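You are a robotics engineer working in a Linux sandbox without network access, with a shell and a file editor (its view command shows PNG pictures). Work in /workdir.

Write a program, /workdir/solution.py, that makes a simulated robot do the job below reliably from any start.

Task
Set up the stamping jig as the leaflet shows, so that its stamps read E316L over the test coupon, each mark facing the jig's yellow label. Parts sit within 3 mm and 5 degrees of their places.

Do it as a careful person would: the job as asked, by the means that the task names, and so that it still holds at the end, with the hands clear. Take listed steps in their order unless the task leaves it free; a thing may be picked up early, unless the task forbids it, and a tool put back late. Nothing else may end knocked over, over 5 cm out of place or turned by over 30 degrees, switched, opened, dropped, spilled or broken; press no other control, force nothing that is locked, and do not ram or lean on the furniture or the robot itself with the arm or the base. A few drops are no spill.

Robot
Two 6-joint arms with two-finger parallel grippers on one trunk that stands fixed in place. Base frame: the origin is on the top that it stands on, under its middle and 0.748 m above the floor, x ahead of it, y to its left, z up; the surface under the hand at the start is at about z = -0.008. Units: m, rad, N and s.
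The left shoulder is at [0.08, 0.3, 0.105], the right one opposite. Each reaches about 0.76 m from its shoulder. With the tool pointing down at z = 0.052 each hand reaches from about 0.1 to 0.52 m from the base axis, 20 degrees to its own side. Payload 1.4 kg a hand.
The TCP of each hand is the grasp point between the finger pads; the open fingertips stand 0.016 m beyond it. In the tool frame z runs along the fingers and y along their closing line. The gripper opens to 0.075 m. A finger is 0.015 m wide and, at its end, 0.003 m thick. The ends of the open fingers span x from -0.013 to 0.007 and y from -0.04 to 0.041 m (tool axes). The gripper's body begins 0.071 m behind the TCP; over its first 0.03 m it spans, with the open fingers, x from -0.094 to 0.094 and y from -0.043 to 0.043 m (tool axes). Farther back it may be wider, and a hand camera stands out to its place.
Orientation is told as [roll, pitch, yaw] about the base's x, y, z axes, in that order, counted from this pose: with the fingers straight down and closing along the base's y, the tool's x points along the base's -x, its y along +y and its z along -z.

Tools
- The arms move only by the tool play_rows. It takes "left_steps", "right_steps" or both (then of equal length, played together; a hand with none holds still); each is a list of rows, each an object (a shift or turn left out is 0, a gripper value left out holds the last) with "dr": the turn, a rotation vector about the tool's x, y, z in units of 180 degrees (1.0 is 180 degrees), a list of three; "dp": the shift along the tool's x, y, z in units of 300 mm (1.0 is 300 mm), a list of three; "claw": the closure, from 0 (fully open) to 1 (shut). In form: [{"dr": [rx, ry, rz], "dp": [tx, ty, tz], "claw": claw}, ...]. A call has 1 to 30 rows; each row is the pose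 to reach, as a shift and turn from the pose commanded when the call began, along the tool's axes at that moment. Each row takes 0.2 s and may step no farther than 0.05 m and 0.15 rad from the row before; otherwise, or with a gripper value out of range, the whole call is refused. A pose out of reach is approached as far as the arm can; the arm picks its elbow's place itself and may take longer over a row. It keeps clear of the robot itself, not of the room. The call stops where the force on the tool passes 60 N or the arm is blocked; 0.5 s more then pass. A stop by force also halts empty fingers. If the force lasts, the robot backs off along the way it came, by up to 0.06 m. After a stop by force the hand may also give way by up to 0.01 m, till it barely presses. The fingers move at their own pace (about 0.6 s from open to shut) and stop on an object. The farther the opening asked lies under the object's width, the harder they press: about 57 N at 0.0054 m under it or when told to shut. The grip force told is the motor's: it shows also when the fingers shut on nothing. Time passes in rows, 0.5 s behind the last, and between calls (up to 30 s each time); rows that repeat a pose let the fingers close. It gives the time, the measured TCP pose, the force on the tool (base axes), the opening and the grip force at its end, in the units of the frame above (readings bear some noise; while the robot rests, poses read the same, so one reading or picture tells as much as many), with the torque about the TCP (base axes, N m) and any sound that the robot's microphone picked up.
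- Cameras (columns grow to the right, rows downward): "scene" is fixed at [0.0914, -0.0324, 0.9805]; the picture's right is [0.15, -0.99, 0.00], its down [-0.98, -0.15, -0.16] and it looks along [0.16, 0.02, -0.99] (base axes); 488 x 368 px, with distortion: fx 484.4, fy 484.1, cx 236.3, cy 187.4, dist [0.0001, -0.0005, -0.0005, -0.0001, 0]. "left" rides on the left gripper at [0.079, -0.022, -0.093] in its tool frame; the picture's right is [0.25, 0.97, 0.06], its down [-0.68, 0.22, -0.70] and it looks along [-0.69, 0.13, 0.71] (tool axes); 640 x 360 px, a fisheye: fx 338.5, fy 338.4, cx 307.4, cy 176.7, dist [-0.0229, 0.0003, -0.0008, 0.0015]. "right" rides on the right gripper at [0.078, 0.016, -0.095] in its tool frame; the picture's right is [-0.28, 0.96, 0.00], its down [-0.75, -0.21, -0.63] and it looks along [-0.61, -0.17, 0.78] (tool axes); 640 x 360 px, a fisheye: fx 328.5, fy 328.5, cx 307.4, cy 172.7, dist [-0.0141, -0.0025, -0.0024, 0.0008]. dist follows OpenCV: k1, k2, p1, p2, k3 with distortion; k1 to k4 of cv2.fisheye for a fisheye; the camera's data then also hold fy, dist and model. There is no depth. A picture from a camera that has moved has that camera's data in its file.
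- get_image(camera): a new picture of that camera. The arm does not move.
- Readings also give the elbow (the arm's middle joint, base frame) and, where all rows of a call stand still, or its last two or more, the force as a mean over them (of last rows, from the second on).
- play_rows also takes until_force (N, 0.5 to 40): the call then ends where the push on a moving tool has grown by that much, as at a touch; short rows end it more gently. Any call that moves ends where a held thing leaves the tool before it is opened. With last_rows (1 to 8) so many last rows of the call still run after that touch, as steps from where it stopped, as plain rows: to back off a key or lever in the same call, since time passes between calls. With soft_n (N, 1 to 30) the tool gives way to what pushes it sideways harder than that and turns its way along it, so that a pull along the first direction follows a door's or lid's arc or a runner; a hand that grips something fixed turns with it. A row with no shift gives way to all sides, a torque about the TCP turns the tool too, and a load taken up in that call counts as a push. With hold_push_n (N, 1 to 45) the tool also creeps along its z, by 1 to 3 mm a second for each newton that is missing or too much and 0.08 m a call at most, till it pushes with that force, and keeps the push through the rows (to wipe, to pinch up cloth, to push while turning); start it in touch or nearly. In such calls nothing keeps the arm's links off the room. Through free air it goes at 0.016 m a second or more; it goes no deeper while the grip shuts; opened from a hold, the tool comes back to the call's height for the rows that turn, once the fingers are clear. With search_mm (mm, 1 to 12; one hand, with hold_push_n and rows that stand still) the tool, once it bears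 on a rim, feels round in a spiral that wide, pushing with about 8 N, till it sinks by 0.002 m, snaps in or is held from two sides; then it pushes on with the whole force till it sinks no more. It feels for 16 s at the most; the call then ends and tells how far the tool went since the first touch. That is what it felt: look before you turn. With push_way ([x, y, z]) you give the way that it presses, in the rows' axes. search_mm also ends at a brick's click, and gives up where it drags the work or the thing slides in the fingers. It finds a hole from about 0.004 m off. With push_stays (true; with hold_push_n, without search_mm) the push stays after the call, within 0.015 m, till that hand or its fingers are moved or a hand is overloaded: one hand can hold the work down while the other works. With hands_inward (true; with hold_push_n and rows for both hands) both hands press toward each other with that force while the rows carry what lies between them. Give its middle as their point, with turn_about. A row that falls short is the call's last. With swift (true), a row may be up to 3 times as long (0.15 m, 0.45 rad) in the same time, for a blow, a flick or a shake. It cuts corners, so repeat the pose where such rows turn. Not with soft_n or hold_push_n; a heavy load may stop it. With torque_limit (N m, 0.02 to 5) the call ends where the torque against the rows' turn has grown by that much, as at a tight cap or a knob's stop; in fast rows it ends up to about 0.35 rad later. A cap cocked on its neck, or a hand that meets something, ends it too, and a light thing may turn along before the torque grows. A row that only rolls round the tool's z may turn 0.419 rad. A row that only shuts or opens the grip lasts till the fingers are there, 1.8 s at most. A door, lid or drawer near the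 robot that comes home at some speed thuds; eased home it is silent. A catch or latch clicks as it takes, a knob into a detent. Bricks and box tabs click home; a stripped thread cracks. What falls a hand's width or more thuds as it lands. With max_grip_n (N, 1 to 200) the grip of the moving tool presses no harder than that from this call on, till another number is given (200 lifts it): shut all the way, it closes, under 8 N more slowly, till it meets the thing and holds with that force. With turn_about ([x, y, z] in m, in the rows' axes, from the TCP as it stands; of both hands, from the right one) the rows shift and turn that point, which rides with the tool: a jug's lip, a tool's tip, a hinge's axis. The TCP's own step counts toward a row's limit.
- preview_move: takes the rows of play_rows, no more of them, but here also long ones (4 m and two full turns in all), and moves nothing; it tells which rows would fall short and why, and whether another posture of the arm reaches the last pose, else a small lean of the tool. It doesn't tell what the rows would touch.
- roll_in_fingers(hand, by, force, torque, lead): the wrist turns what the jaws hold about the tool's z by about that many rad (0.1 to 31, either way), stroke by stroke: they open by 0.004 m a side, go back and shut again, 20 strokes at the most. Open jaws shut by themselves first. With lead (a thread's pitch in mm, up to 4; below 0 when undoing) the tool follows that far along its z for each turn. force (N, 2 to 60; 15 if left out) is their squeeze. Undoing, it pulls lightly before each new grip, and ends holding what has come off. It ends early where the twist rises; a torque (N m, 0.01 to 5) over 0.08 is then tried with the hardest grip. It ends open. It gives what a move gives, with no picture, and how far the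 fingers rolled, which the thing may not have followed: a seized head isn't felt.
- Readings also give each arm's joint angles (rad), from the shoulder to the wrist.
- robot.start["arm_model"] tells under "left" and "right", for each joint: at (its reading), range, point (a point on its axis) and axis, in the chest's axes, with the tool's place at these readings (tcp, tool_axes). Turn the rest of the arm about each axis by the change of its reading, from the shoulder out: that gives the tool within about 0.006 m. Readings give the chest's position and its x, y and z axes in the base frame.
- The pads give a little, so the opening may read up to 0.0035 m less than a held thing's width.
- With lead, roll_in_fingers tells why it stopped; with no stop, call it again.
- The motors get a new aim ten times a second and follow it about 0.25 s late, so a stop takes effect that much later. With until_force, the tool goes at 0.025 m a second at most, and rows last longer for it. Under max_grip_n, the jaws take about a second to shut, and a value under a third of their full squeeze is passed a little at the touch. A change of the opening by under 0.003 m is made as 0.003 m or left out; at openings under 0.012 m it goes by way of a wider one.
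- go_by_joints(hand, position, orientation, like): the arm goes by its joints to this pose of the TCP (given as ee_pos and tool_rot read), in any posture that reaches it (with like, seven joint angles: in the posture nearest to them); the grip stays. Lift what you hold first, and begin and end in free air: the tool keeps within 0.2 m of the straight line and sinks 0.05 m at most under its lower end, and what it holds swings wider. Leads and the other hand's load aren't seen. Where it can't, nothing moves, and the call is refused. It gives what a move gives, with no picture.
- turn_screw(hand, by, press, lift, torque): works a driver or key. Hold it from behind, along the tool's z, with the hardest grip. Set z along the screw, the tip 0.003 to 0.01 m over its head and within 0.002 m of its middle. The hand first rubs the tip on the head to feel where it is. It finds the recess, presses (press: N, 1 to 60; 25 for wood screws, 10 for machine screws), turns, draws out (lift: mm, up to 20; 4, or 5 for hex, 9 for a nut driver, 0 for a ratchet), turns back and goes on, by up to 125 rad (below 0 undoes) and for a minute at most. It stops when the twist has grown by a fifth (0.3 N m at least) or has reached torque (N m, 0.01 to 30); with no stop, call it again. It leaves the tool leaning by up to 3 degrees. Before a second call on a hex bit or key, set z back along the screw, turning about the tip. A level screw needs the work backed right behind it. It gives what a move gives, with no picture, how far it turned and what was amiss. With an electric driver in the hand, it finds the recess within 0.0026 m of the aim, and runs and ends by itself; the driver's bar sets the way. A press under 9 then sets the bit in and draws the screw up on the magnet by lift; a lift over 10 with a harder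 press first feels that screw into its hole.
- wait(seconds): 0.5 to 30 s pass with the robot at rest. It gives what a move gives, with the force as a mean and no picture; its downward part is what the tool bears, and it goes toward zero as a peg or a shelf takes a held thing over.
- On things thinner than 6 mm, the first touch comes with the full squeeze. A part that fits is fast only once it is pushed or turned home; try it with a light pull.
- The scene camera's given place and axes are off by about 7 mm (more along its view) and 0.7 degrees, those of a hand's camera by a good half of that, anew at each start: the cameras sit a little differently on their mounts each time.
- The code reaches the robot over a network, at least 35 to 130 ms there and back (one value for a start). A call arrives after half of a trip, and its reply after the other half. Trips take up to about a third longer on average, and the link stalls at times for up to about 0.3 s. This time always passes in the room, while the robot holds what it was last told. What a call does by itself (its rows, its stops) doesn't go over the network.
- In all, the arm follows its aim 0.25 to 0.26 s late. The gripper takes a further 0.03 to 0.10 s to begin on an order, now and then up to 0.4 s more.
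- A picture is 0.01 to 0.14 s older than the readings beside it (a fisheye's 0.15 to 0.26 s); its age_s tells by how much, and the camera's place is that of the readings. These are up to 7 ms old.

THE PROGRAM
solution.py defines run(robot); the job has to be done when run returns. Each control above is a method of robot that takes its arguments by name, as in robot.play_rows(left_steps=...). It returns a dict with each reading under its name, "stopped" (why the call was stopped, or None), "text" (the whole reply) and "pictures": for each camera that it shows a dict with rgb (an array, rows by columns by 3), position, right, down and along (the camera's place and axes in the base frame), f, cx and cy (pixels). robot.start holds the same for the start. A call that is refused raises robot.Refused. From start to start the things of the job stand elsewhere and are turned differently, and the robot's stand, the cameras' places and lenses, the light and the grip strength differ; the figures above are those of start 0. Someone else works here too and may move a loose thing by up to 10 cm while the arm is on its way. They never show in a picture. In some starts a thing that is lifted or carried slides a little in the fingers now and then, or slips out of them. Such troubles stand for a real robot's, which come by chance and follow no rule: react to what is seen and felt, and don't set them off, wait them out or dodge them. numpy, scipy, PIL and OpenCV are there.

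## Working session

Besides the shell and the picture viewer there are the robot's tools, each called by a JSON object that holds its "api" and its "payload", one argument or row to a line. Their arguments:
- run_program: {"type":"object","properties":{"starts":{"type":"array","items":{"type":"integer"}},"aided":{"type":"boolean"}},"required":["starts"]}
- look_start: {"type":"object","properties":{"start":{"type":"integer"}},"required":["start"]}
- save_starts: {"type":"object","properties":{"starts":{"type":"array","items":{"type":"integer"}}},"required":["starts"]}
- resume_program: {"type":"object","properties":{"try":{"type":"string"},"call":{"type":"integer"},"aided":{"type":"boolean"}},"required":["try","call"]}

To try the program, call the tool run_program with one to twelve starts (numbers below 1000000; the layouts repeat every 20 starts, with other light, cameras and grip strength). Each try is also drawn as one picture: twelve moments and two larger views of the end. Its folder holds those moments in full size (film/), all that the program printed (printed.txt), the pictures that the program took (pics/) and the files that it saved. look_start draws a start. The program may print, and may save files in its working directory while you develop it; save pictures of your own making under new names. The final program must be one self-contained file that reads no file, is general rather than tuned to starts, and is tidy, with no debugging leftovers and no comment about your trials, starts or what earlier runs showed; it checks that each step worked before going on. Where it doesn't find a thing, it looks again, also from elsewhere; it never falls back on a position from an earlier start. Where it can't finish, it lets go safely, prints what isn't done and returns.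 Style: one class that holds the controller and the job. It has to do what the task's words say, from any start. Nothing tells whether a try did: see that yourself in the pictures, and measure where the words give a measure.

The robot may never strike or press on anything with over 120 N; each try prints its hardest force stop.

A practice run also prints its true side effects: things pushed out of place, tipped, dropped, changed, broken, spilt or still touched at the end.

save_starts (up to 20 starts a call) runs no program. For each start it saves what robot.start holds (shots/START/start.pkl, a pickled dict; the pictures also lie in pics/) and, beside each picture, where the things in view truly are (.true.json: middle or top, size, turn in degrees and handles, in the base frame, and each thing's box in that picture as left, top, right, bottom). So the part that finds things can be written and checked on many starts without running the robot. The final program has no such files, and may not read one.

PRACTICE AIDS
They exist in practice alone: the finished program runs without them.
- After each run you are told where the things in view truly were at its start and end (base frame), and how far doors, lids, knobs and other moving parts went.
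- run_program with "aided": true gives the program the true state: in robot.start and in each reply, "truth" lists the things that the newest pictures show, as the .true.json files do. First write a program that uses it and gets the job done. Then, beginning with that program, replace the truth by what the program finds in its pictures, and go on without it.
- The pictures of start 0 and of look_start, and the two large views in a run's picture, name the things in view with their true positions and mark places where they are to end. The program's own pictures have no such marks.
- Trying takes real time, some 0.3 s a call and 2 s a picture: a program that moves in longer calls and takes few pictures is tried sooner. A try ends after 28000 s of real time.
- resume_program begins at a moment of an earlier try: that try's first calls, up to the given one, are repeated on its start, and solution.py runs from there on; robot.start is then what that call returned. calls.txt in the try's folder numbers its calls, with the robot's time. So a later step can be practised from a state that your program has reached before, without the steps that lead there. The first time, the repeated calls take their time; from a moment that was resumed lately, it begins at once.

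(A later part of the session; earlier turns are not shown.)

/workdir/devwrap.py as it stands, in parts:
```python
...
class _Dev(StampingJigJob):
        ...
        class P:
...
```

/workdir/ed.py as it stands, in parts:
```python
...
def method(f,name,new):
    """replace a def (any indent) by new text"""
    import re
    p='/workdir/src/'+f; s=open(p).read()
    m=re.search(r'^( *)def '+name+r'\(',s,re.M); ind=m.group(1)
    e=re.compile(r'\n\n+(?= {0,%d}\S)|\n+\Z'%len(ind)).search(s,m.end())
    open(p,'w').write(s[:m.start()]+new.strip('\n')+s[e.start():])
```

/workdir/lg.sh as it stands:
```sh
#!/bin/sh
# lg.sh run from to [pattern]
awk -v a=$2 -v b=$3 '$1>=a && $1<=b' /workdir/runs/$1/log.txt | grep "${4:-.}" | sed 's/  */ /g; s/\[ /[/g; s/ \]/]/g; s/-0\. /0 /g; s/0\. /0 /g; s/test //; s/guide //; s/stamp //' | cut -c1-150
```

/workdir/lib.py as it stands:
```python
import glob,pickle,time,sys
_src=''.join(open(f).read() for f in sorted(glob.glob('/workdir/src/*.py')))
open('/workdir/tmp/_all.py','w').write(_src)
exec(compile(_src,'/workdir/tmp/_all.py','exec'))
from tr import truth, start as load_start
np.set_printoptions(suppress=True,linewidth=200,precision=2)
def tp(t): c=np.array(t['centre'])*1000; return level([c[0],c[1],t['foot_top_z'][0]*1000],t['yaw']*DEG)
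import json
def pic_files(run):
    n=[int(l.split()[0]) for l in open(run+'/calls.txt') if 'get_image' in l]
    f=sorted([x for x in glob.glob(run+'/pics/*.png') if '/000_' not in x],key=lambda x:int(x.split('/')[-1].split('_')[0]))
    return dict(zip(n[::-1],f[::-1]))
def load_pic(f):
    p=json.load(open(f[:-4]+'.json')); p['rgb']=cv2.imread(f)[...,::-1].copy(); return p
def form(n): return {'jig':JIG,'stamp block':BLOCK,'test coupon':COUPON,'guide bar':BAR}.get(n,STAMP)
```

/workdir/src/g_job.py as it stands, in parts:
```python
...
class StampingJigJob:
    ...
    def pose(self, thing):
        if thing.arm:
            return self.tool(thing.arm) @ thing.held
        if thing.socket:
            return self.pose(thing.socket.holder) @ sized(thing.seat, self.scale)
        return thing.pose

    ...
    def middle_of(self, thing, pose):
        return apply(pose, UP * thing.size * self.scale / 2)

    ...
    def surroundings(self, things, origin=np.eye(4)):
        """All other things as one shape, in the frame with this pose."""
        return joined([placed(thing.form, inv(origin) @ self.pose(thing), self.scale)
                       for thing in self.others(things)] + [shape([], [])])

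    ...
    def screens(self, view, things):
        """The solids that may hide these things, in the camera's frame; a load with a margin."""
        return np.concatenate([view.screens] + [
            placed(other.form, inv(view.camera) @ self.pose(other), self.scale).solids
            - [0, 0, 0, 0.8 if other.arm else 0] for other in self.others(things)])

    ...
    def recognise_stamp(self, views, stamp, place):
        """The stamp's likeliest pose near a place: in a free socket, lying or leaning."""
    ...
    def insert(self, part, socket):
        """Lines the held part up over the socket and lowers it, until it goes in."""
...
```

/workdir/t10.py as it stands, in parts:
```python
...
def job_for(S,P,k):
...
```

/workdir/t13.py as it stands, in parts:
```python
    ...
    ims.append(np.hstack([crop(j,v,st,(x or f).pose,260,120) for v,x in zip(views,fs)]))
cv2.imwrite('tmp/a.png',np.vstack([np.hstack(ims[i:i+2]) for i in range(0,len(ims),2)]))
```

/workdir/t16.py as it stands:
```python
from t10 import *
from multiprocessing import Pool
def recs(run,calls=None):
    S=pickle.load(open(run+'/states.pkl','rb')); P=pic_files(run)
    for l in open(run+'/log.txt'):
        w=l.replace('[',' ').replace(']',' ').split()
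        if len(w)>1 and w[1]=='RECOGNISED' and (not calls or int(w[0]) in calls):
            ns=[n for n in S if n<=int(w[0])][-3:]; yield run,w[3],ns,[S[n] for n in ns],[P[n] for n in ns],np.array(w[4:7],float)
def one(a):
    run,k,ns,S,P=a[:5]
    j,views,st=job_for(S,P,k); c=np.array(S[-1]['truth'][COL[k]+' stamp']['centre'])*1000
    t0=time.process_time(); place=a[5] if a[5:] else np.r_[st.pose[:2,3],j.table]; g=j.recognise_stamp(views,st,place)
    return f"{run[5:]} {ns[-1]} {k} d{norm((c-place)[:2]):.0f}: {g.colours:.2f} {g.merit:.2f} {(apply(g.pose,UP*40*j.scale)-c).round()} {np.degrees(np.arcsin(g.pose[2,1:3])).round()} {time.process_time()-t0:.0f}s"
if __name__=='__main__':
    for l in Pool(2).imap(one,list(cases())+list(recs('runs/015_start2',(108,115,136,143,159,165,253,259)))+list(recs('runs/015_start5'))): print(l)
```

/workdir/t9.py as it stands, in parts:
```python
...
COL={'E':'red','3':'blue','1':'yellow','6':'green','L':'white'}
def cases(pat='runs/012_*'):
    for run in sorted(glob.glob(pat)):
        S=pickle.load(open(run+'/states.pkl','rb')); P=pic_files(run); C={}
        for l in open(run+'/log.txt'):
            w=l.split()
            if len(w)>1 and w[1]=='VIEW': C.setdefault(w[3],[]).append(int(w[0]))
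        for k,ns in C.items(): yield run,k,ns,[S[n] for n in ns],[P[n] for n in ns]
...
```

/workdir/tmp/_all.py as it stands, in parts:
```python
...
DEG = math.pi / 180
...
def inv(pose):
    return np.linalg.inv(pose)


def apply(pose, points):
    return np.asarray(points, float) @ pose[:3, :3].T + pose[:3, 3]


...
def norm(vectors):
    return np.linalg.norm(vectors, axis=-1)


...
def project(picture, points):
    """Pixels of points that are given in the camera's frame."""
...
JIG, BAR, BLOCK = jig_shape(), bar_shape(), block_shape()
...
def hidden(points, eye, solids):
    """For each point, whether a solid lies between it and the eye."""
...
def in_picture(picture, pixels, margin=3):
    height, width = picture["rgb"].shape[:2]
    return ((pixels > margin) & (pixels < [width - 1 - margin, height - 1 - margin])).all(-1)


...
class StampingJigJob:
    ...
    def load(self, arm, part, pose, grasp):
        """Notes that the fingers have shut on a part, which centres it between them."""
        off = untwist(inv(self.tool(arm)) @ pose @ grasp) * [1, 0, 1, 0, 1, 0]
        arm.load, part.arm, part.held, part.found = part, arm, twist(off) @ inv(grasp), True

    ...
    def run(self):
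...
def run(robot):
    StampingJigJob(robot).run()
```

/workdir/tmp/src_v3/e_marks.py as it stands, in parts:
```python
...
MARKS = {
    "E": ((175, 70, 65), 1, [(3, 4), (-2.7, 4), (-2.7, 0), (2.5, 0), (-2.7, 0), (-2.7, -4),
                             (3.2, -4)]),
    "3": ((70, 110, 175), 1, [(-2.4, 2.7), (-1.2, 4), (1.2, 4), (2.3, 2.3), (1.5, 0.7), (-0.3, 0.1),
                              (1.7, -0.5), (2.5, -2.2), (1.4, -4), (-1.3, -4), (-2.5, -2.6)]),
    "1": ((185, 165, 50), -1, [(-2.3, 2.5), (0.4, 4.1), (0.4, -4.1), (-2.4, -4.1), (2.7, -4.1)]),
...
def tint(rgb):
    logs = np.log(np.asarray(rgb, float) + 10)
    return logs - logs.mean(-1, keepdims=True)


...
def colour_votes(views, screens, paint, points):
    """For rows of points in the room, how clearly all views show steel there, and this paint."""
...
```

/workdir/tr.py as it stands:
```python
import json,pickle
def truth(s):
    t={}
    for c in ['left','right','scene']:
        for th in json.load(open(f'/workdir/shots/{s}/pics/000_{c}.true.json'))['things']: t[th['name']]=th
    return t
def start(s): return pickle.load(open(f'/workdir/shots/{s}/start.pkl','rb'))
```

```bash
cd /workdir; cat > ev.sh <<'E'
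#!/bin/sh
# ev.sh run [from to]: events only, on few lines
/workdir/lg.sh $1 ${2:-0} ${3:-99999} '!!\|BLOCK\|PICK\|PUT\|HAND_\|LOCATE\|INSPECT\|Error' | grep -v '!!see' | sed 's/!!PRINT Trying again: the/!/; s/LOWER BLOCKED.*/blk/; s/stopped in //; s/; the commanded.*//; s/ has slipped out of the fingers//; s/!!STOP play_rows/STOP/' | cut -c1-110 | tr '\n' '|' | cut -c1-${4:-2600}; echo
E
chmod +x ev.sh; for r in 1 4 7 8; do echo == $r; ./ev.sh 019_start$r; grep -c preview runs/019_start$r/calls.txt; done
```

```text
== 1
 6 LOCATE jig| 38 LOCATE block| 56 LOCATE bar| 65 LOCATE coupon| 72 PICK coupon| 88 PUT coupon pocket| 89 !!FORCED SLIP coupon 7| 90 STOP left the tool| 90 ! coupon.| 90 LOCATE coupon| 100 PICK coupon| 116 PUT coupon pocket| 155 blk| 168 PICK bar| 184 PUT bar pins| 186 !!FORCED SLIP bar 8| 187 STOP left the tool| 187 !!SOUND heard: thud| 187 ! bar.| 187 LOCATE bar| 197 PICK bar| 212 PUT bar pins| 257 PICK L| 271 PUT L hole 4| 295 PICK 1| 309 PUT 1 hole 2| 312 STOP row 26 (right hand): the held thing left the tool| 312 !!SOUND heard: thud, thud| 312 ! 1.| 312 LOCATE 1| 513 ! 1 was not found.| 513 LOCATE jig| 520 LOCATE block| 528 LOCATE 1| 531 STOP as far as the arm can: row 13 (row 13: the arm would meet the robot's body; short by 0.008 m and 0.0| 532 STOP as far as the arm can: row 1 (row 1: the arm would meet the robot's body; short by 0.004 m and 0.0 r| 533 STOP as far as the arm can: row 1 (row 1: the arm would meet the robot's body; short by 0.003 m and 0.0 r| 570 PICK 1| 587 HAND_OVER| 589 STOP as far as the arm can: row 17 (row 17: the arm would meet the other arm; short by 0.009 m and 0.0 ra| 589 ! left arm was stopped.| 589 HAND_OVER| 591 STOP as far as the arm can: row 3 (row 3: the arm would meet the other arm; short by 0.004 m and 0.017 ra|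 592 STOP as far as the arm can: row 2 (row 2: the arm would meet the other arm; short by 0.006 m and 0.017 ra| 594 STOP as far as the arm can: row 1 (row 1: the arm would meet the other arm; short by 0.004 m and 0.017 ra| 594 ! left arm was stopped.| 594 HAND_OVER| 596 STOP as far as the arm can: row 4 (row 4: the arm would meet the other arm; short by 0.006 m and 0.017 ra| 597 STOP as far as the arm can: row 2 (row 2: the arm would meet the other arm; short by 0.005 m and 0.017 ra| 599 STOP as far as the arm can: row 3 (row 3: the arm would meet the other arm; short by 0.007 m and 0.0 rad)| 599 ! left arm was stopped.| 599 HAND_OVER| 601 STOP as far as the arm can: row 4 (row 4: the arm would meet the other arm; short by 0.007 m and 0.017 ra| 602 STOP as far as the arm can: row 2 (row 2: the arm would meet the other arm; short by 0.006 m and 0.017 ra| 604 STOP as far as the arm can: row 2 (row 2: the arm would meet the other arm; short by 0.003 m and 0.0 rad)| 604 ! left arm was stopped.| 604 HAND_OVER| 606 STOP as far as the arm can: row 5 (row 5: the arm would meet the other arm; short by 0.008 m and 0.017 ra| 607 STOP as far as the arm can: row 2 (row 2: the arm would meet the other arm; short by 0.005 m and 0.017 ra| 609 STOP as far as the arm can: row 1 (row 1: the arm would meet the other arm; short

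231
== 4
 6 LOCATE jig| 38 LOCATE block| 56 LOCATE bar| 65 LOCATE coupon| 72 PICK coupon| 88 PUT coupon pocket| 89 !!FORCED SLIP coupon 15| 90 STOP left the tool| 90 !!SOUND heard: thud| 90 ! coupon.| 90 LOCATE coupon| 100 PICK coupon| 116 PUT coupon pocket| 132 blk| 144 PICK bar| 160 PUT bar pins| 162 !!FORCED SLIP bar 5| 163 STOP left the tool| 163 !!SOUND heard: thud| 163 ! bar.| 163 LOCATE bar| 222 PICK bar| 225 ! bar is not where it was.| 225 LOCATE bar| 300 PICK bar| 303 ! bar is not where it was.| 303 LOCATE bar| 368 PICK bar| 375 ! bar is not where it was.| 375 LOCATE bar| 410 PICK bar| 415 ! bar is not where it was.| 415 LOCATE bar| 449 PICK bar| 453 ! bar is not where it was.| 453 LOCATE bar| 476 PICK bar| 484 ! bar is not where it was.| 484 LOCATE bar| 524 PICK bar| 528 ! bar is not where it was.| 528 LOCATE bar| 540 PICK bar| 543 ! bar is not where it was.| 543 LOCATE bar| 587 STOP as far as the arm can: row 7 (row 7: the arm would meet the other arm; short by 0.003 m and 0.052 ra| 588 STOP as far as the arm can: row 1 (row 1: the arm would meet the other arm; short by 0.006 m and 0.017 ra| 589 STOP as far as the arm can: row 12 (row 12: the arm would meet the other arm; short by 0.014 m and 0.035 | 636 PICK bar| 642 ! bar is not where it was.| 642 LOCATE bar| 782 ! bar lies where no hand can work.| 782 LOCATE bar| 849 ! bar lies where no hand can work.| 849 LOCATE bar| 920 ! bar lies where no hand can work.| 920 LOCATE bar| 945 PICK bar| 949 ! bar is not where it was.| 949 LOCATE bar| 992 PICK bar| 996 ! bar is not where it was.| 996 LOCATE bar|1040 PICK bar|1063 ! bar was missed.|1063 LOCATE bar|1088 PICK bar|1093 ! bar is not where it was.|1093 LOCATE bar|

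285
== 7
 6 LOCATE jig| 38 LOCATE block| 56 LOCATE bar| 64 LOCATE coupon| 83 PICK coupon| 96 PUT coupon pocket| 97 !!FORCED SLIP coupon 15| 98 STOP left the tool| 98 !!SOUND heard: thud| 98 ! coupon.| 98 LOCATE coupon| 108 PICK coupon| 122 PUT coupon pocket| 142 PICK bar| 157 PUT bar pins| 158 !!FORCED SLIP bar 6| 159 STOP left the tool| 159 ! bar.| 159 LOCATE bar| 169 PICK bar| 183 PUT bar pins| 201 PICK L| 216 PUT L hole 4| 217 !!FORCED SLIP L 6| 218 STOP left the tool| 218 ! L.| 218 LOCATE L| 230 INSPECT| 240 PICK L| 254 PUT L hole 4| 273 PICK 6| 288 PUT 6 hole 3| 304 PICK 1| 320 PUT 1 hole 2| 336 PICK 3| 351 PUT 3 hole 1| 372 PICK E| 388 PUT E hole 0| 389 !!FORCED SLIP E 4| 390 STOP left the tool| 390 ! E.| 390 LOCATE E| 493 ! E was not found.| 493 LOCATE jig| 500 LOCATE block| 508 LOCATE E| 618 ! E was not found.| 618 LOCATE jig| 625 LOCATE block| 633 LOCATE E| 733 ! E was not found.| 733 LOCATE jig| 740 LOCATE block| 748 LOCATE E| 848 ! E was not found.| 848 LOCATE jig| 855 LOCATE block| 863 LOCATE E| 963 ! E was not found.| 963 LOCATE jig| 970 LOCATE block| 978 LOCATE E|1078 ! E was not found.|1078 LOCATE jig|1085 LOCATE block|1093 LOCATE E|

281
== 8
 6 LOCATE jig| 41 LOCATE block| 59 LOCATE bar| 68 LOCATE coupon| 75 PICK coupon| 89 PUT coupon pocket| 90 !!FORCED SLIP coupon 22| 91 STOP left the tool| 91 !!SOUND heard: thud| 91 ! coupon.| 91 LOCATE coupon| 101 PICK coupon| 115 PUT coupon pocket| 132 blk| 147 blk| 159 blk| 165 blk| 176 blk| 197 PICK bar| 213 PUT bar pins| 215 !!FORCED SLIP bar 10| 216 STOP left the tool| 216 !!SOUND heard: thud| 216 ! bar.| 216 LOCATE bar| 335 ! bar lies where no hand can work.| 335 LOCATE bar| 360 PICK bar| 363 ! bar is not where it was.| 363 LOCATE bar| 480 PICK bar| 484 ! bar is not where it was.| 484 LOCATE bar| 557 PICK bar|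 561 ! bar is not where it was.| 561 LOCATE bar| 582 ! bar lies where no hand can work.| 582 LOCATE bar| 625 ! bar lies where no hand can work.| 625 LOCATE bar| 669 PICK bar| 672 ! bar is not where it was.| 672 LOCATE bar| 723 ! bar lies where no hand can work.| 723 LOCATE bar| 759 ! bar lies where no hand can work.| 759 LOCATE bar| 829 ! bar lies where no hand can work.| 829 LOCATE bar| 838 ! bar lies where no hand can work.| 838 LOCATE bar| 850 PICK bar| 858 ! bar is not where it was.| 858 LOCATE bar| 998 ! bar lies where no hand can work.| 998 LOCATE bar|1064 ! bar lies where no hand can work.|1064 LOCATE bar|

272
```

```bash
cd /workdir && cat > pv.py <<'E'
"""pv.py cols width run:call ... : raw pictures (the last picture at or before the call)"""
from lib import *
cols,w=int(sys.argv[1]),int(sys.argv[2]); ims=[]; run=None
for a in sys.argv[3:]:
    if ':' in a: run,a=a.split(':'); P=pic_files(glob.glob('runs/'+run)[0])
    n=max(k for k in P if k<=int(a)); im=cv2.resize(cv2.imread(P[n]),(w,w*9//16),interpolation=cv2.INTER_AREA); cv2.putText(im,f'{run[-7:]}:{n}',(3,14),0,.5,(0,0,255)); ims.append(im)
while len(ims)%cols: ims.append(ims[0]*0)
cv2.imwrite('tmp/a.png',np.vstack([np.hstack(ims[i:i+cols]) for i in range(0,len(ims),cols)]))
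E
./lg.sh 019_start7 388 440 RECOG; ./lg.sh 019_start1 309 570 RECOG;  ./lg.sh 019_start4 163 225 'recog\|see'; ./lg.sh 019_start8 176 197; python3 pv.py 3 500 019_start1:318 322 570 019_start7:396 399 402 019_start4:170 222 019_start8:225 335 197 190
```

```text
 402 RECOGNISED E [217.9 -273.8 19.8] 0.16 0.41 [218.5 -275.3 37.8] [0.1 0 10.] 0.01
 411 RECOGNISED E [330 -300 19.8] 0.01 0.1 [284.2 -275.9 37.6] [-0.1 0 10.] -0.01
 421 RECOGNISED E [190 -150 19.8] 0.11 0.18 [221. -171.6 48.3] [-0.1 -7.4 6.8] 0.02
 431 RECOGNISED E [330 -150 19.8] 0.11 0.14 [283.9 -167.6 48.3] [0.2 6.8 7.3] 0.02
 324 RECOGNISED 1 [75.3 -66.3 25.1] 0.46 0.31 [153.5 -17.6 27.1] [9.4 -3.5 -0.3] 0.01
 334 RECOGNISED 1 [153.5 -17.6 27.1] 0.67 0.22 [225.3 -31.9 30.3] [-9.3 3.6 0.] -0.01
 344 RECOGNISED 1 [225.3 -31.9 30.3] 0.34 0.2 [241.2 24.4 61.2] [-4.8 -4.6 7.5] 0.22
 354 RECOGNISED 1 [190 0 25.1] 0.34 0.19 [207.5 -21.6 39.8] [-8.4 2.2 -5.] -0.07
 364 RECOGNISED 1 [190 -150 25.1] 0.37 0.26 [178.5 -21.2 59.3] [-7.7 0.2 6.4] -0.36
 374 RECOGNISED 1 [178.5 -21.2 59.3] 0.61 0.26 [234.9 -34.4 30.6] [-9.4 3.5 0.1] -0.0
 384 RECOGNISED 1 [234.9 -34.4 30.6] 0.55 0.25 [159.8 -6.2 31.5] [9.2 -3.8 0.1] 0.01
 397 RECOGNISED 1 [190 150 25.1] 0.29 0.19 [226.5 3.9 63.8] [-0.2 0.4 10.] -0.03
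 409 RECOGNISED 1 [190 -300 25.1] 0.27 0.19 [77.3 -194.1 14.6] [-7.4 5.8 -3.4] 0.44
 419 RECOGNISED 1 [330 0 25.1] 0.31 0.23 [283.4 5. 46.5] [-2.8 -4.9 8.3] 0.06
 429 RECOGNISED 1 [283.4 5. 46.5] 0.39 0.23 [217.9 15.3 63.6] [-2.9 -4.5 8.4] 0.09
 438 RECOGNISED 1 [217.9 15.3 63.6] 0.36 0.22 [169.7 -6. 32.2] [6.6 -1.6 7.3] -0.11
 448 RECOGNISED 1 [330 -150 25.1] 0.33 0.44 [424.7 -162.2 35.] [-0.4 9.8 2.1] -0.49
 458 RECOGNISED 1 [424.7 -162.2 35.] 0.32 0.36 [434.9 -275.9 54.3] [3.3 -4.1 -8.5] 0.31
 468 RECOGNISED 1 [434.9 -275.9 54.3] 0.28 0.23 [439.8 -151.2 61.1] [5.7 0.7 8.2] 0.19
 480 RECOGNISED 1 [330 150 25.1] 0.31 0.19 [227.1 24.2 53.] [3.5 4.5 8.2] 0.14
 492 RECOGNISED 1 [330 -300 25.1] 0.11 0.16 [277.9 -269.4 56.8] [1.7 6.9 7.] -0.0
 503 RECOGNISED 1 [190 300 25.1] 0.23 0.14 [110.7 398.2 84.] [0.3 0.8 10.] -0.07
 513 RECOGNISED 1 [330 300 25.1] 0.29 0.16 [408.7 351.2 60.5] [3.8 0.3 -9.2] -0.27
 540 RECOGNISED 1 [75.3 -66.3 25.1] 0.48 0.29 [190.6 -60.4 100.3] [-2.7 -7.2 6.4] -0.01
 550 RECOGNISED 1 [190.6 -60.4 100.3] 0.36 0.3 [65.2 -158.3 36.6] [1.1 -7.2 -6.8] 0.51
 562 RECOGNISED 1 [65.2 -158.3 36.6] 0.63 0.33 [47.3 -159. 10.] [6.7 -7.4 -0.6] 0.03
 169 recognise bar [0.16, 0.04, 0.11, 0.1, 0.23, 0.23, 0.22] None
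 172 recognise bar [0.13, 0.12, 0.08, 0.12, 0.25, 0.27, 0.21] [347. 561.7 31.4 -1. 1.1 -87.2]
 176 recognise bar [0.14, 0.14, 0.13, 0.2, 0.12, 0.16, 0.15] None
 181 recognise bar [0.22, 0.26, 0.27, 0.14, 0.14, 0.28, 0.27] [271.3 113.5 -4. -4.3 -1.9 -171.3]
 184 recognise bar [0.26, 0.25, 0.22, 0.28, 0.14, 0.25, 0.27] [273.5 88.8 -5.4 -10.1 -7. -169.1]
 187 recognise bar [0.31, 0.28, 0.28, 0.08, 0.06, 0.3, 0.29] [263.6 80.6 -18.7 -1. -6.5 -169.6]
 190 recognise bar [0.34, 0.19, 0.18, 0.15, 0.22, 0.34, 0.31] [277.7 79.2 -20.7 0.1 -4.3 -169.]
 193 recognise bar [0.19, 0.1, 0.28, 0.15, 0.21, 0.34, 0.3] [319.3 157.3 -12.4 -24.9 7. -170.5]
 196 recognise bar [0.19, 0.27, 0.16, 0.06, 0.03, 0.28, 0.27] [268.1 107.7 -9.5 1.1 16.4 -166.4]
 200 recognise bar [None, 0.2, 0.17, 0.17, 0.18, 0.17, 0.2] None
 203 recognise bar [None, 0.17, 0.19, 0.18, 0.14] None
 209 recognise bar [0.33, 0.16, 0.24, 0.18, 0.2, 0.31, 0.3] [277.9 114.2 -15.6 0.3 10.5 -169.3]
 212 recognise bar [0.28, 0.27, 0.15, 0.22, 0.07, 0.27, 0.32] [260.6 109.4 -15.3 -1.9 6.6 -168.4]
 215 recognise bar [0.29, 0.1, 0.03, 0.03, 0.24, 0.31, 0.3] [292.3 96.9 -6.4 -18.1 3.1 -168.2]
 218 recognise bar [0.31, 0.26, 0.25, 0.24, 0.08, 0.29, 0.29] [266.4 112. -18.7 -1.2 4.9 -168.7]
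 221 recognise bar [0.33, 0.28, 0.2, 0.1, 0.28, 0.3, 0.29] [261.8 111.2 -19.1 1.8 8.5 -170.]
 225 !!see bar 0.15 0.23 [0 0 0 0 0 -0.]
 176 LOWER BLOCKED coupon [-0.4 -0.3 12.7 -0.1 0.2 0.] -> [-1.1 0.4 6.6 0.3 0.7 0.] F 0.8
 178 see jig 0.34 0.36 [0.2 -0.5 -0.3 -0.2 -0.2 -0.]
 178 load [0.29, 0.47] [0.3 0 0.8 0.1 -3.6 0.2] foot [-0.9 -0.1 -0.1] open 27.3
 182 settle True 3 [1. 1.9 0 0.1 0.1 -0.2] -> [0.3 0 0.4 -0.5 0.4 0.] droop [0 -11. -6. 2. -3. 0.] [5. 11. 7. 5. 7. 6.]
 183 see jig 0.31 [0 0.5 -0.3 -0.2 0.4 -0.4]
 183 load [0.47, 0.52] [0.2 0.1 -0.3 -0.1 -0.1 -0.1] foot [0.2 0.1 -0.3] open 27.3
 184 settle True 1 [0.2 -0.8 1. -0.4 0 0.5] -> [-0.3 -0.4 0.9 -0.2 0.1 0.1] droop [0 -11. -6. 2. -3. -0.] [5. 11. 7. 5. 7. 6.]
 185 see jig 0.31 [0.4 0.3 0.6 0.4 -0.2 0.3]
 185 load [0.47, 0.51] [-0.2 0 0.3 0 -0.2 -0.1] foot [-0.2 0.1 0.3] open 27.3
 189 settle True 4 [-0.8 -0.5 0 -0.6 0.5 -0.] -> [0.1 0.3 0.2 -0.4 0.2 -0.] droop [1. -11. -6. 2. -4. -0.] [5. 11. 7. 5. 8. 6.]
 190 see jig 0.33 [0.1 -0.1 0.1 -0.2 -0.1 0.]
 190 load [0.54, 0.54] [-0.1 0 0.2 0 -0.1 -0.] foot [-0.2 0.1 0.2] open 27.3
 191 LOWER in coupon [-0.1 1. 12.2 -0.2 0.4 -0.] -> [0 0.9 0.1 -0.1 0.4 -0.] F -0.8
 192 load [0.59, 0.6] [-0.1 0.1 0 0 0 -0.1] foot [-0.2 0.1 -0.] open 27.3
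 195 CHECK_SEAT coupon
 196 see jig 0.38 [0.5 -0.8 -0.7 -0.5 -0.1 0.1]
 196 seat coupon 0.52 [0 0.1 -0.2 -0.2 0 -0.2] CHECK
 196 plan bar ('left', 3.7, 'pins', 0, 'tilt', -5, 'k', 2) 0.1
 197 PICK bar
```

View /workdir/tmp/a.png

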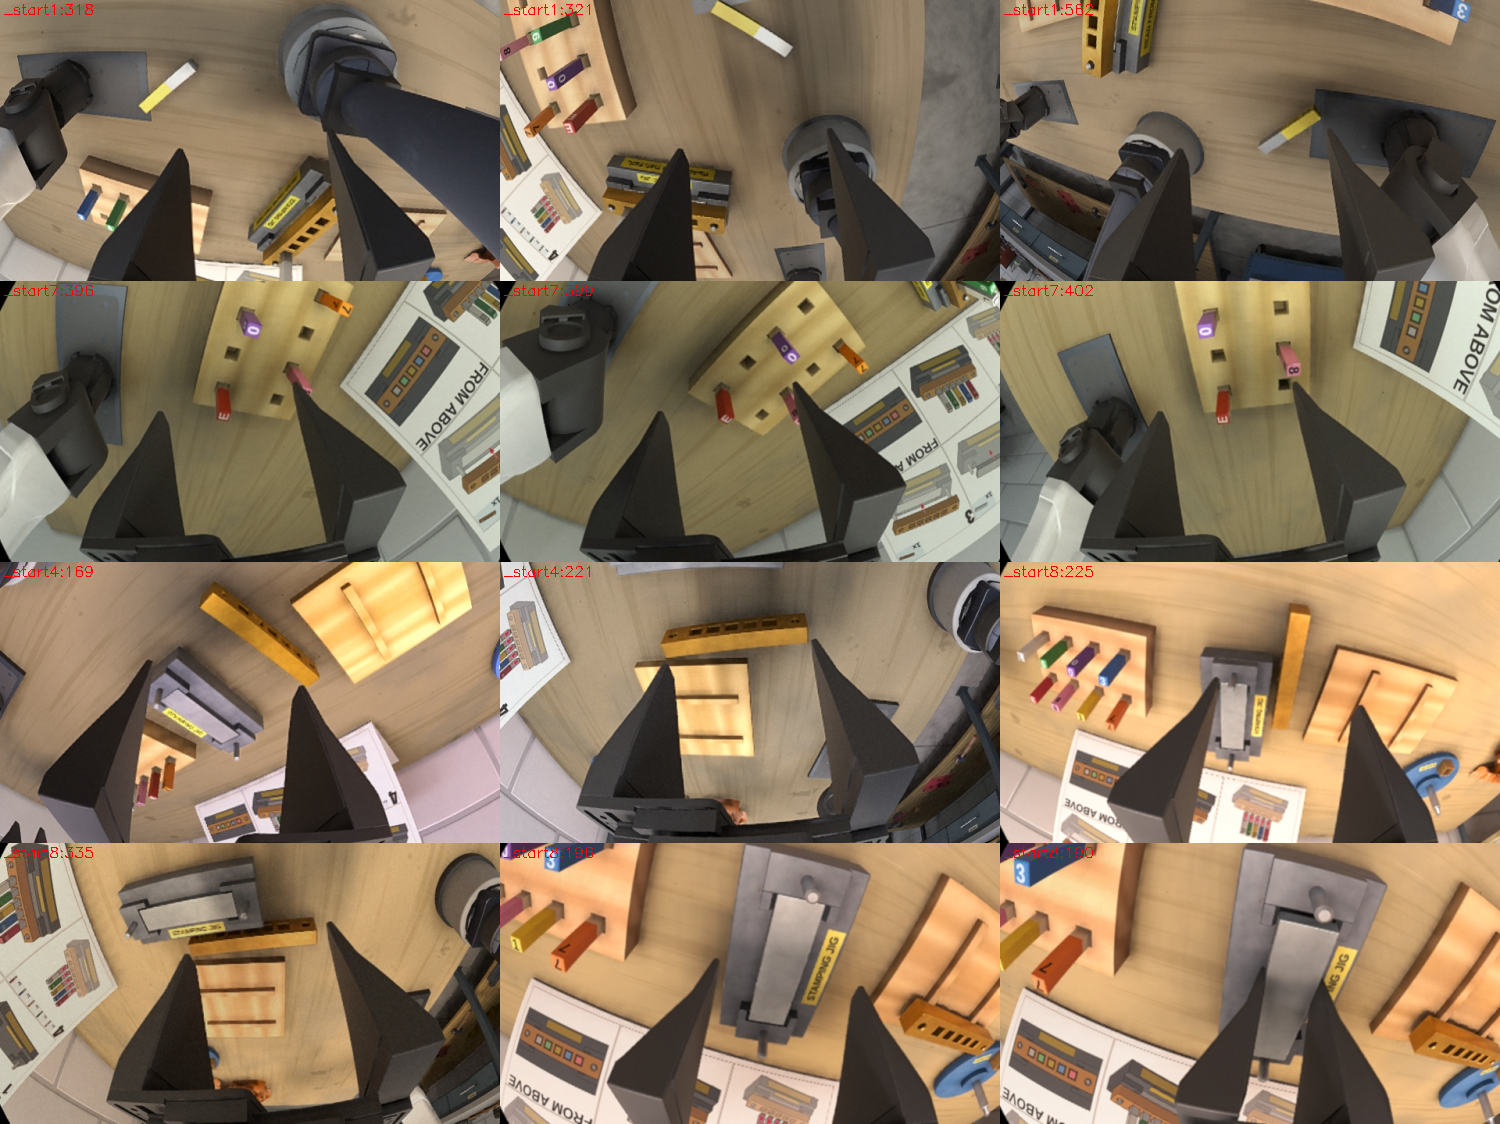

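```bash
cd /workdir && ./lg.sh 019_start1 562 592 | cut -c1-130; ./ev.sh 019_start1 610 1100 9000 | tr '|' '\n' | grep -v 'other arm;\|HAND_OVER\|left arm was' | tr '\n' '|' | cut -c1-1500; ./lg.sh 019_start1 600 1100 'meeting\|RECOG' | tail -22; python3 - <<'E'
from lib import *
P=pic_files('runs/019_start4'); S=pickle.load(open('runs/019_start4/states.pkl','rb')); c=np.array([257,97,8.]); nrm=np.array([-math.sin(13*DEG),math.cos(13*DEG),0]); L=[]
for n,s in S.items():
    if 163<n<1040:
        e=s['camera'][:3,3]-c; p=load_pic(P[n]); px=project(p,apply(inv(s['camera']),c))
        if in_picture(p,px,30) and not hidden(apply(inv(s['camera']),[c]),np.zeros(3),s['screens'])[0]: L.append((e@nrm/norm(e)**2,n,px))
L.sort(key=lambda x:x[0]); ims=[cv2.resize(cv2.getRectSubPix(cv2.imread(P[n]),(200,130),tuple(map(float,px))),None,fx=2.5,fy=2.5,interpolation=cv2.INTER_CUBIC) for _,n,px in L[:3]+L[-3:]]
cv2.imwrite('tmp/a.png',np.vstack([np.hstack(ims[:3]),np.hstack(ims[3:])]))
E
```

```text
 562 RECOGNISED 1 [65.2 -158.3 36.6] 0.63 0.33 [47.3 -159. 10.] [6.7 -7.4 -0.6] 0.03
 562 plan 1 None 0.0
 562 rescue ('left', 1.2, array([-1. , 0 , 0.3, 23.7]))
 565 plan 1 None 0.0
 565 rescue ('left', 2.8, array([-0.9, 0 , 0.5, 34.4]))
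 566 plan 1 None 0.0
 566 rescue ('right', 1.1, array([1. , 0 , 0.3, 9.2]))
 567 plan 1 None 0.0
 567 rescue ('right', 3.2, array([0.9, 0 , 0.5, 19.9]))
 568 plan 1 None 0.0
 568 rescue ('left', 1.3, array([-1. , 0 , 0.3, 52.7]))
 569 plan 1 None 0.0
 569 rescue ('left', 2.8, array([-0.9, 0 , 0.5, 5.4]))
 570 PICK 1
 575 fallen 2 0.3 [-3.3 -1.1 0.5 -0.6 -0.4 0.7]
 579 fallen 2 0.27 [-1.5 -2. -0.5 -1. -0.1 0.9]
 581 settle True 2 [-2.8 1.5 -3.4 1.3 -0.4 0.4] -> [-1.9 -0.9 -2.6 0.6 -0.7 -0.2] droop [-4. 1. 3. 1. 0 1.] [6. 13. 9. 10 10 5.]
 583 fallen 2 0.36 [-0.9 -1.6 -1.4 0.4 0.3 -1.4]
 584 settle True 1 [-1.6 1. -1. -1.3 -0.5 0.2] -> [-0.3 -0.3 -0.3 -0.1 1. -0.] droop [-3. 2. 2. 1. 0 -1.] [6. 13. 9. 9. 10 5.]
 587 load [0.19, 0.28] [-1.5 -0.1 2.7 -0.2 -1.9 -0.5] foot [-1.8 -0.2 3.1] open 11.5
 587 plan 1 None 0.0
 587 rescue None
 587 plan 1 None 0.0
 587 rescue None
 587 HAND_OVER
 587 meeting (-1.19, array([-0.2, 0 , -1. , 81.7]), array([290.1, 32.2, 203.6]))
 589 !!STOP play_rows as far as the arm can: row 17 (row 17: the arm would meet the other arm; short by 0.009 m and 0.0 rad)
 589 !!PRINT Trying again: the left arm was stopped.
 589 plan 1 None 0.0
 589 rescue None
 589 HAND_OVER
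 589 meeting (-1.19, array([-0.2, 0 , -1. , 81.7]), array([290.1, 32.2, 203.6]))
 591 !!STOP play_rows as far as the arm can: row 3 (row 3: the arm would meet the other arm; short by 0.004 m and 0.017 rad)
 592 !!STOP play_rows as far as the arm can: row 2 (row 2: the arm would meet the other arm; short by 0.006 m and 0.017 rad)
 676 PUT 1 slot 0| 697 INSPECT| 707 PICK 1| 722 PUT 1 hole 2| 742 PICK 3| 758 PUT 3 hole 1| 759 !!FORCED SLIP 3 9| 760 STOP left the tool| 760 ! 3.| 760 LOCATE 3| 782 PICK E| 796 PUT E hole 0| 817 PICK 6| 832 PUT 6 slot 0| 833 !!FORCED SLIP 6 5| 834 STOP left the tool| 834 ! 6.| 834 LOCATE 6| 846 INSPECT| 856 PICK 6| 870 PUT 6 hole 3| 893 ! 3 lies where no hand can work.| 893 LOCATE 3| 905 ! 3 lies where no hand can work.| 905 LOCATE 3| 917 ! 3 lies where no hand can work.| 917 LOCATE 3| 929 ! 3 lies where no hand can work.| 929 LOCATE 3| 941 ! 3 lies where no hand can work.| 941 LOCATE 3| 953 ! 3 lies where no hand can work.| 953 LOCATE 3| 965 ! 3 lies where no hand can work.| 965 LOCATE 3| 977 ! 3 lies where no hand can work.| 977 LOCATE 3| 989 ! 3 lies where no hand can work.| 989 LOCATE 3|1001 ! 3 lies where no hand can work.|1001 LOCATE 3|1013 ! 3 lies where no hand can work.|1013 LOCATE 3|1025 ! 3 lies where no hand can work.|1025 LOCATE 3|1037 ! 3 lies where no hand can work.|1037 LOCATE 3|1049 ! 3 lies where no hand can work.|1049 LOCATE 3|1061 ! 3 lies where no hand can work.|1061 LOCATE 3|1073 ! 3 lies where no hand can work.|1073 LOCATE 3|1085 ! 3 lies where no hand can work.|1085 LOCATE 3|1097 ! 3 lies where no hand can work.|1097 LOCATE 3|||
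 649 meeting (-1.19, array([-0.2, 0 , -1. , 81.7]), array([290.1, 32.2, 203.6]))
 654 meeting (-1.19, array([-0.2, 0 , -1. , 81.7]), array([290.1, 32.2, 203.6]))
 772 RECOGNISED 3 [212.4 -284.6 25.1] 0.74 0.45 [134. -285.9 28.4] [-7.8 -2.5 -5.7] 0.19
 781 RECOGNISED 3 [134. -285.9 28.4] 0.68 0.5 [133.8 -287.7 24.9] [-9.1 -1.2 -4.1] 0.13
 846 RECOGNISED 6 [215. -240.5 25.1] 0.56 0.5 [211.7 -237.9 45.4] [-0.1 0.1 10.] -0.01
 905 RECOGNISED 3 [171.3 -282.8 25.1] 0.68 0.41 [132.3 -290.5 22.3] [-9.2 -0.9 -3.8] 0.11
 917 RECOGNISED 3 [170.5 -286.7 25.1] 0.65 0.42 [133. -291. 22.2] [-9.2 -0.9 -3.7] 0.11
 929 RECOGNISED 3 [171.2 -287.2 25.1] 0.64 0.4 [132.5 -290.9 22.] [-9.2 -0.9 -3.7] 0.11
 941 RECOGNISED 3 [170.8 -287.1 25.1] 0.65 0.43 [132.9 -290.9 22.3] [-9.2 -0.9 -3.8] 0.1
 953 RECOGNISED 3 [171.1 -287. 25.1] 0.69 0.46 [132. -290.6 22.2] [-9.2 -0.9 -3.7] 0.11
 965 RECOGNISED 3 [170.3 -286.8 25.1] 0.64 0.46 [132.5 -290.9 22.5] [-9.2 -0.9 -3.7] 0.11
 977 RECOGNISED 3 [170.8 -287.1 25.1] 0.64 0.42 [132.7 -290.7 22.3] [-9.2 -0.9 -3.7] 0.11
 989 RECOGNISED 3 [171. -286.9 25.1] 0.64 0.41 [132.6 -290.9 22.1] [-9.2 -0.9 -3.7] 0.11
1001 RECOGNISED 3 [170.8 -287.1 25.1] 0.65 0.42 [133.2 -290.8 22.5] [-9.2 -0.9 -3.8] 0.11
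1013 RECOGNISED 3 [171.4 -287. 25.1] 0.64 0.34 [132.3 -290.9 21.5] [-9.2 -0.9 -3.7] 0.15
1025 RECOGNISED 3 [170.5 -287.2 25.1] 0.67 0.45 [132.4 -291. 22.4] [-9.2 -0.9 -3.7] 0.11
1037 RECOGNISED 3 [170.7 -287.1 25.1] 0.64 0.42 [132.6 -290.5 21.9] [-9.2 -0.9 -3.8] 0.1
1049 RECOGNISED 3 [170.7 -286.7 25.1] 0.65 0.42 [132.5 -290.9 22.2] [-9.2 -0.9 -3.7] 0.11
1061 RECOGNISED 3 [170.8 -287. 25.1] 0.64 0.45 [132.4 -290.9 22.5] [-9.2 -0.9 -3.7] 0.11
1073 RECOGNISED 3 [170.6 -286.9 25.1] 0.65 0.42 [132.7 -291. 22.2] [-9.2 -0.9 -3.7] 0.11
1085 RECOGNISED 3 [170.9 -287.1 25.1] 0.63 0.45 [132.4 -290.4 22.6] [-9.2 -0.9 -3.8] 0.11
1097 RECOGNISED 3 [170.6 -286.5 25.1] 0.64 0.42 [132.2 -290.9 22.3] [-9.2 -0.9 -3.7] 0.11
```

View /workdir/tmp/a.png

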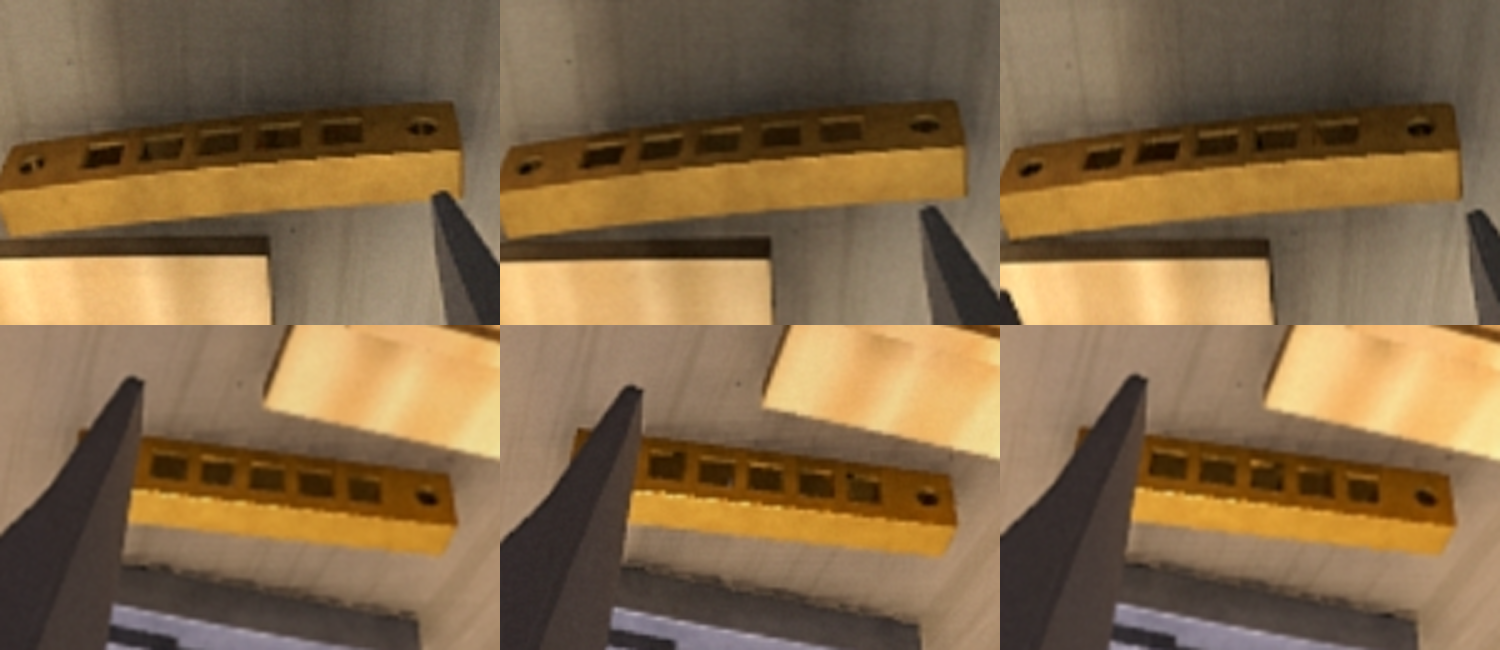

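```bash
cd /workdir && cat t9.py | head -20; cat > tmp/e.py <<'E'
import sys; sys.path.insert(0,'/workdir')
from ed import *
G='g_job.py'
method('e_marks.py','likeness','''
def likeness(view, paint):
    """How clearly each pixel belongs to a narrow streak of this paint, which shade deepens."""
    bright = view.rgb.max(2) / np.median(view.rgb.max(2)) * 200 / max(paint)
    tints, hue = tint(view.rgb), tint(paint)
    off = norm(tints - np.clip(tints @ hue / (hue @ hue), 1, 2.2)[..., None] * hue)
    alike = np.minimum(bright / 0.9, 1) / (1 + (off / 0.3) ** 3)
    around = cv2.medianBlur((alike * 255).astype(np.uint8), 71) / 255
    return np.clip((alike - around) / (1.1 - around), 0.01, 1).astype(np.float32)
''')
E
python3 tmp/e.py; cat > t18.py <<'E'
from t16 import *
def one(a):
    run,k,ns,S,P=a[:5]
    j,views,st=job_for(S,P,k); c=np.array(S[-1]['truth'][COL[k]+' stamp']['centre'])*1000
    if 'start1' in run[-6:] and k=='1': c=np.array([52,-160,9.])
    place=a[5] if a[5:] else np.r_[st.pose[:2,3],j.table]; F=[]; ff=j.fit_fallen
    def rec(*x): f=ff(*x); f.sock=x[3][0]==2; F.append(f); return f
    j.fit_fallen=rec; g=j.recognise_stamp(views,st,place); sc=[j.screens(v,[st]) for v in views]
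    loc=np.array(list(itertools.product((-3,3),(-3,3),(6,14,22,30,43,51,59,67,75))))
    pts=np.array([apply(f.pose,loc*j.scale) for f in F]); steel,paint=colour_votes(views,sc,MARKS[k][0],pts)
    faces=j.surroundings([st]).solids
    return [dict(run=run,n=ns[-1],k=k,d=norm((c-place)[:2]),off=norm((j.middle_of(st,f.pose)-place)[:2]),err=norm(j.middle_of(st,f.pose)-c),merit=f.merit,sock=f.sock,steel=s.reshape(4,9),paint=p.reshape(4,9),pose=f.pose,table=j.table,scale=j.scale,faces=faces,old=g.colours if g and np.allclose(g.pose,f.pose) else 0) for f,s,p in zip(F,steel,paint)]
if __name__=='__main__':
    A=list(cases())+list(recs('runs/015_start2'))+list(recs('runs/015_start5'))+list(recs('runs/016_start18',(256,393,509,528,542,558,565)))+[r for r in recs('runs/019_start1') if r[2][-1]<920]+list(recs('runs/019_start7',(230,402,411,421)))
    pickle.dump(Pool(2).map(one,A),open('tmp/cands.pkl','wb'))
E
time python3 t18.py
```

```text
from lib import *
COL={'E':'red','3':'blue','1':'yellow','6':'green','L':'white'}
def cases(pat='runs/012_*'):
    for run in sorted(glob.glob(pat)):
        S=pickle.load(open(run+'/states.pkl','rb')); P=pic_files(run); C={}
        for l in open(run+'/log.txt'):
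            w=l.split()
            if len(w)>1 and w[1]=='VIEW': C.setdefault(w[3],[]).append(int(w[0]))
        for k,ns in C.items(): yield run,k,ns,[S[n] for n in ns],[P[n] for n in ns]
if __name__=='__main__':
    rows={}
    for run,k,ns,S,P in cases():
        for s,f in zip(S,P):
            p=load_pic(f); t=S[-1]['truth'][COL[k]+' stamp']; c=np.array(t['centre'])*1000
            px=project(p,apply(inv(s['camera']),c))
            rows.setdefault(k,[]).append(cv2.resize(cv2.getRectSubPix(p['rgb'][...,::-1].copy(),(170,170),tuple(map(float,px))),(130,130),interpolation=cv2.INTER_AREA))
        print(run,k,t['tilt'],t['foot_top_z'])
    cv2.imwrite('tmp/a.png',np.vstack([np.hstack(r) for r in rows.values()]))
real	4m33.243s
user	8m28.676s
sys	0m8.443s
```

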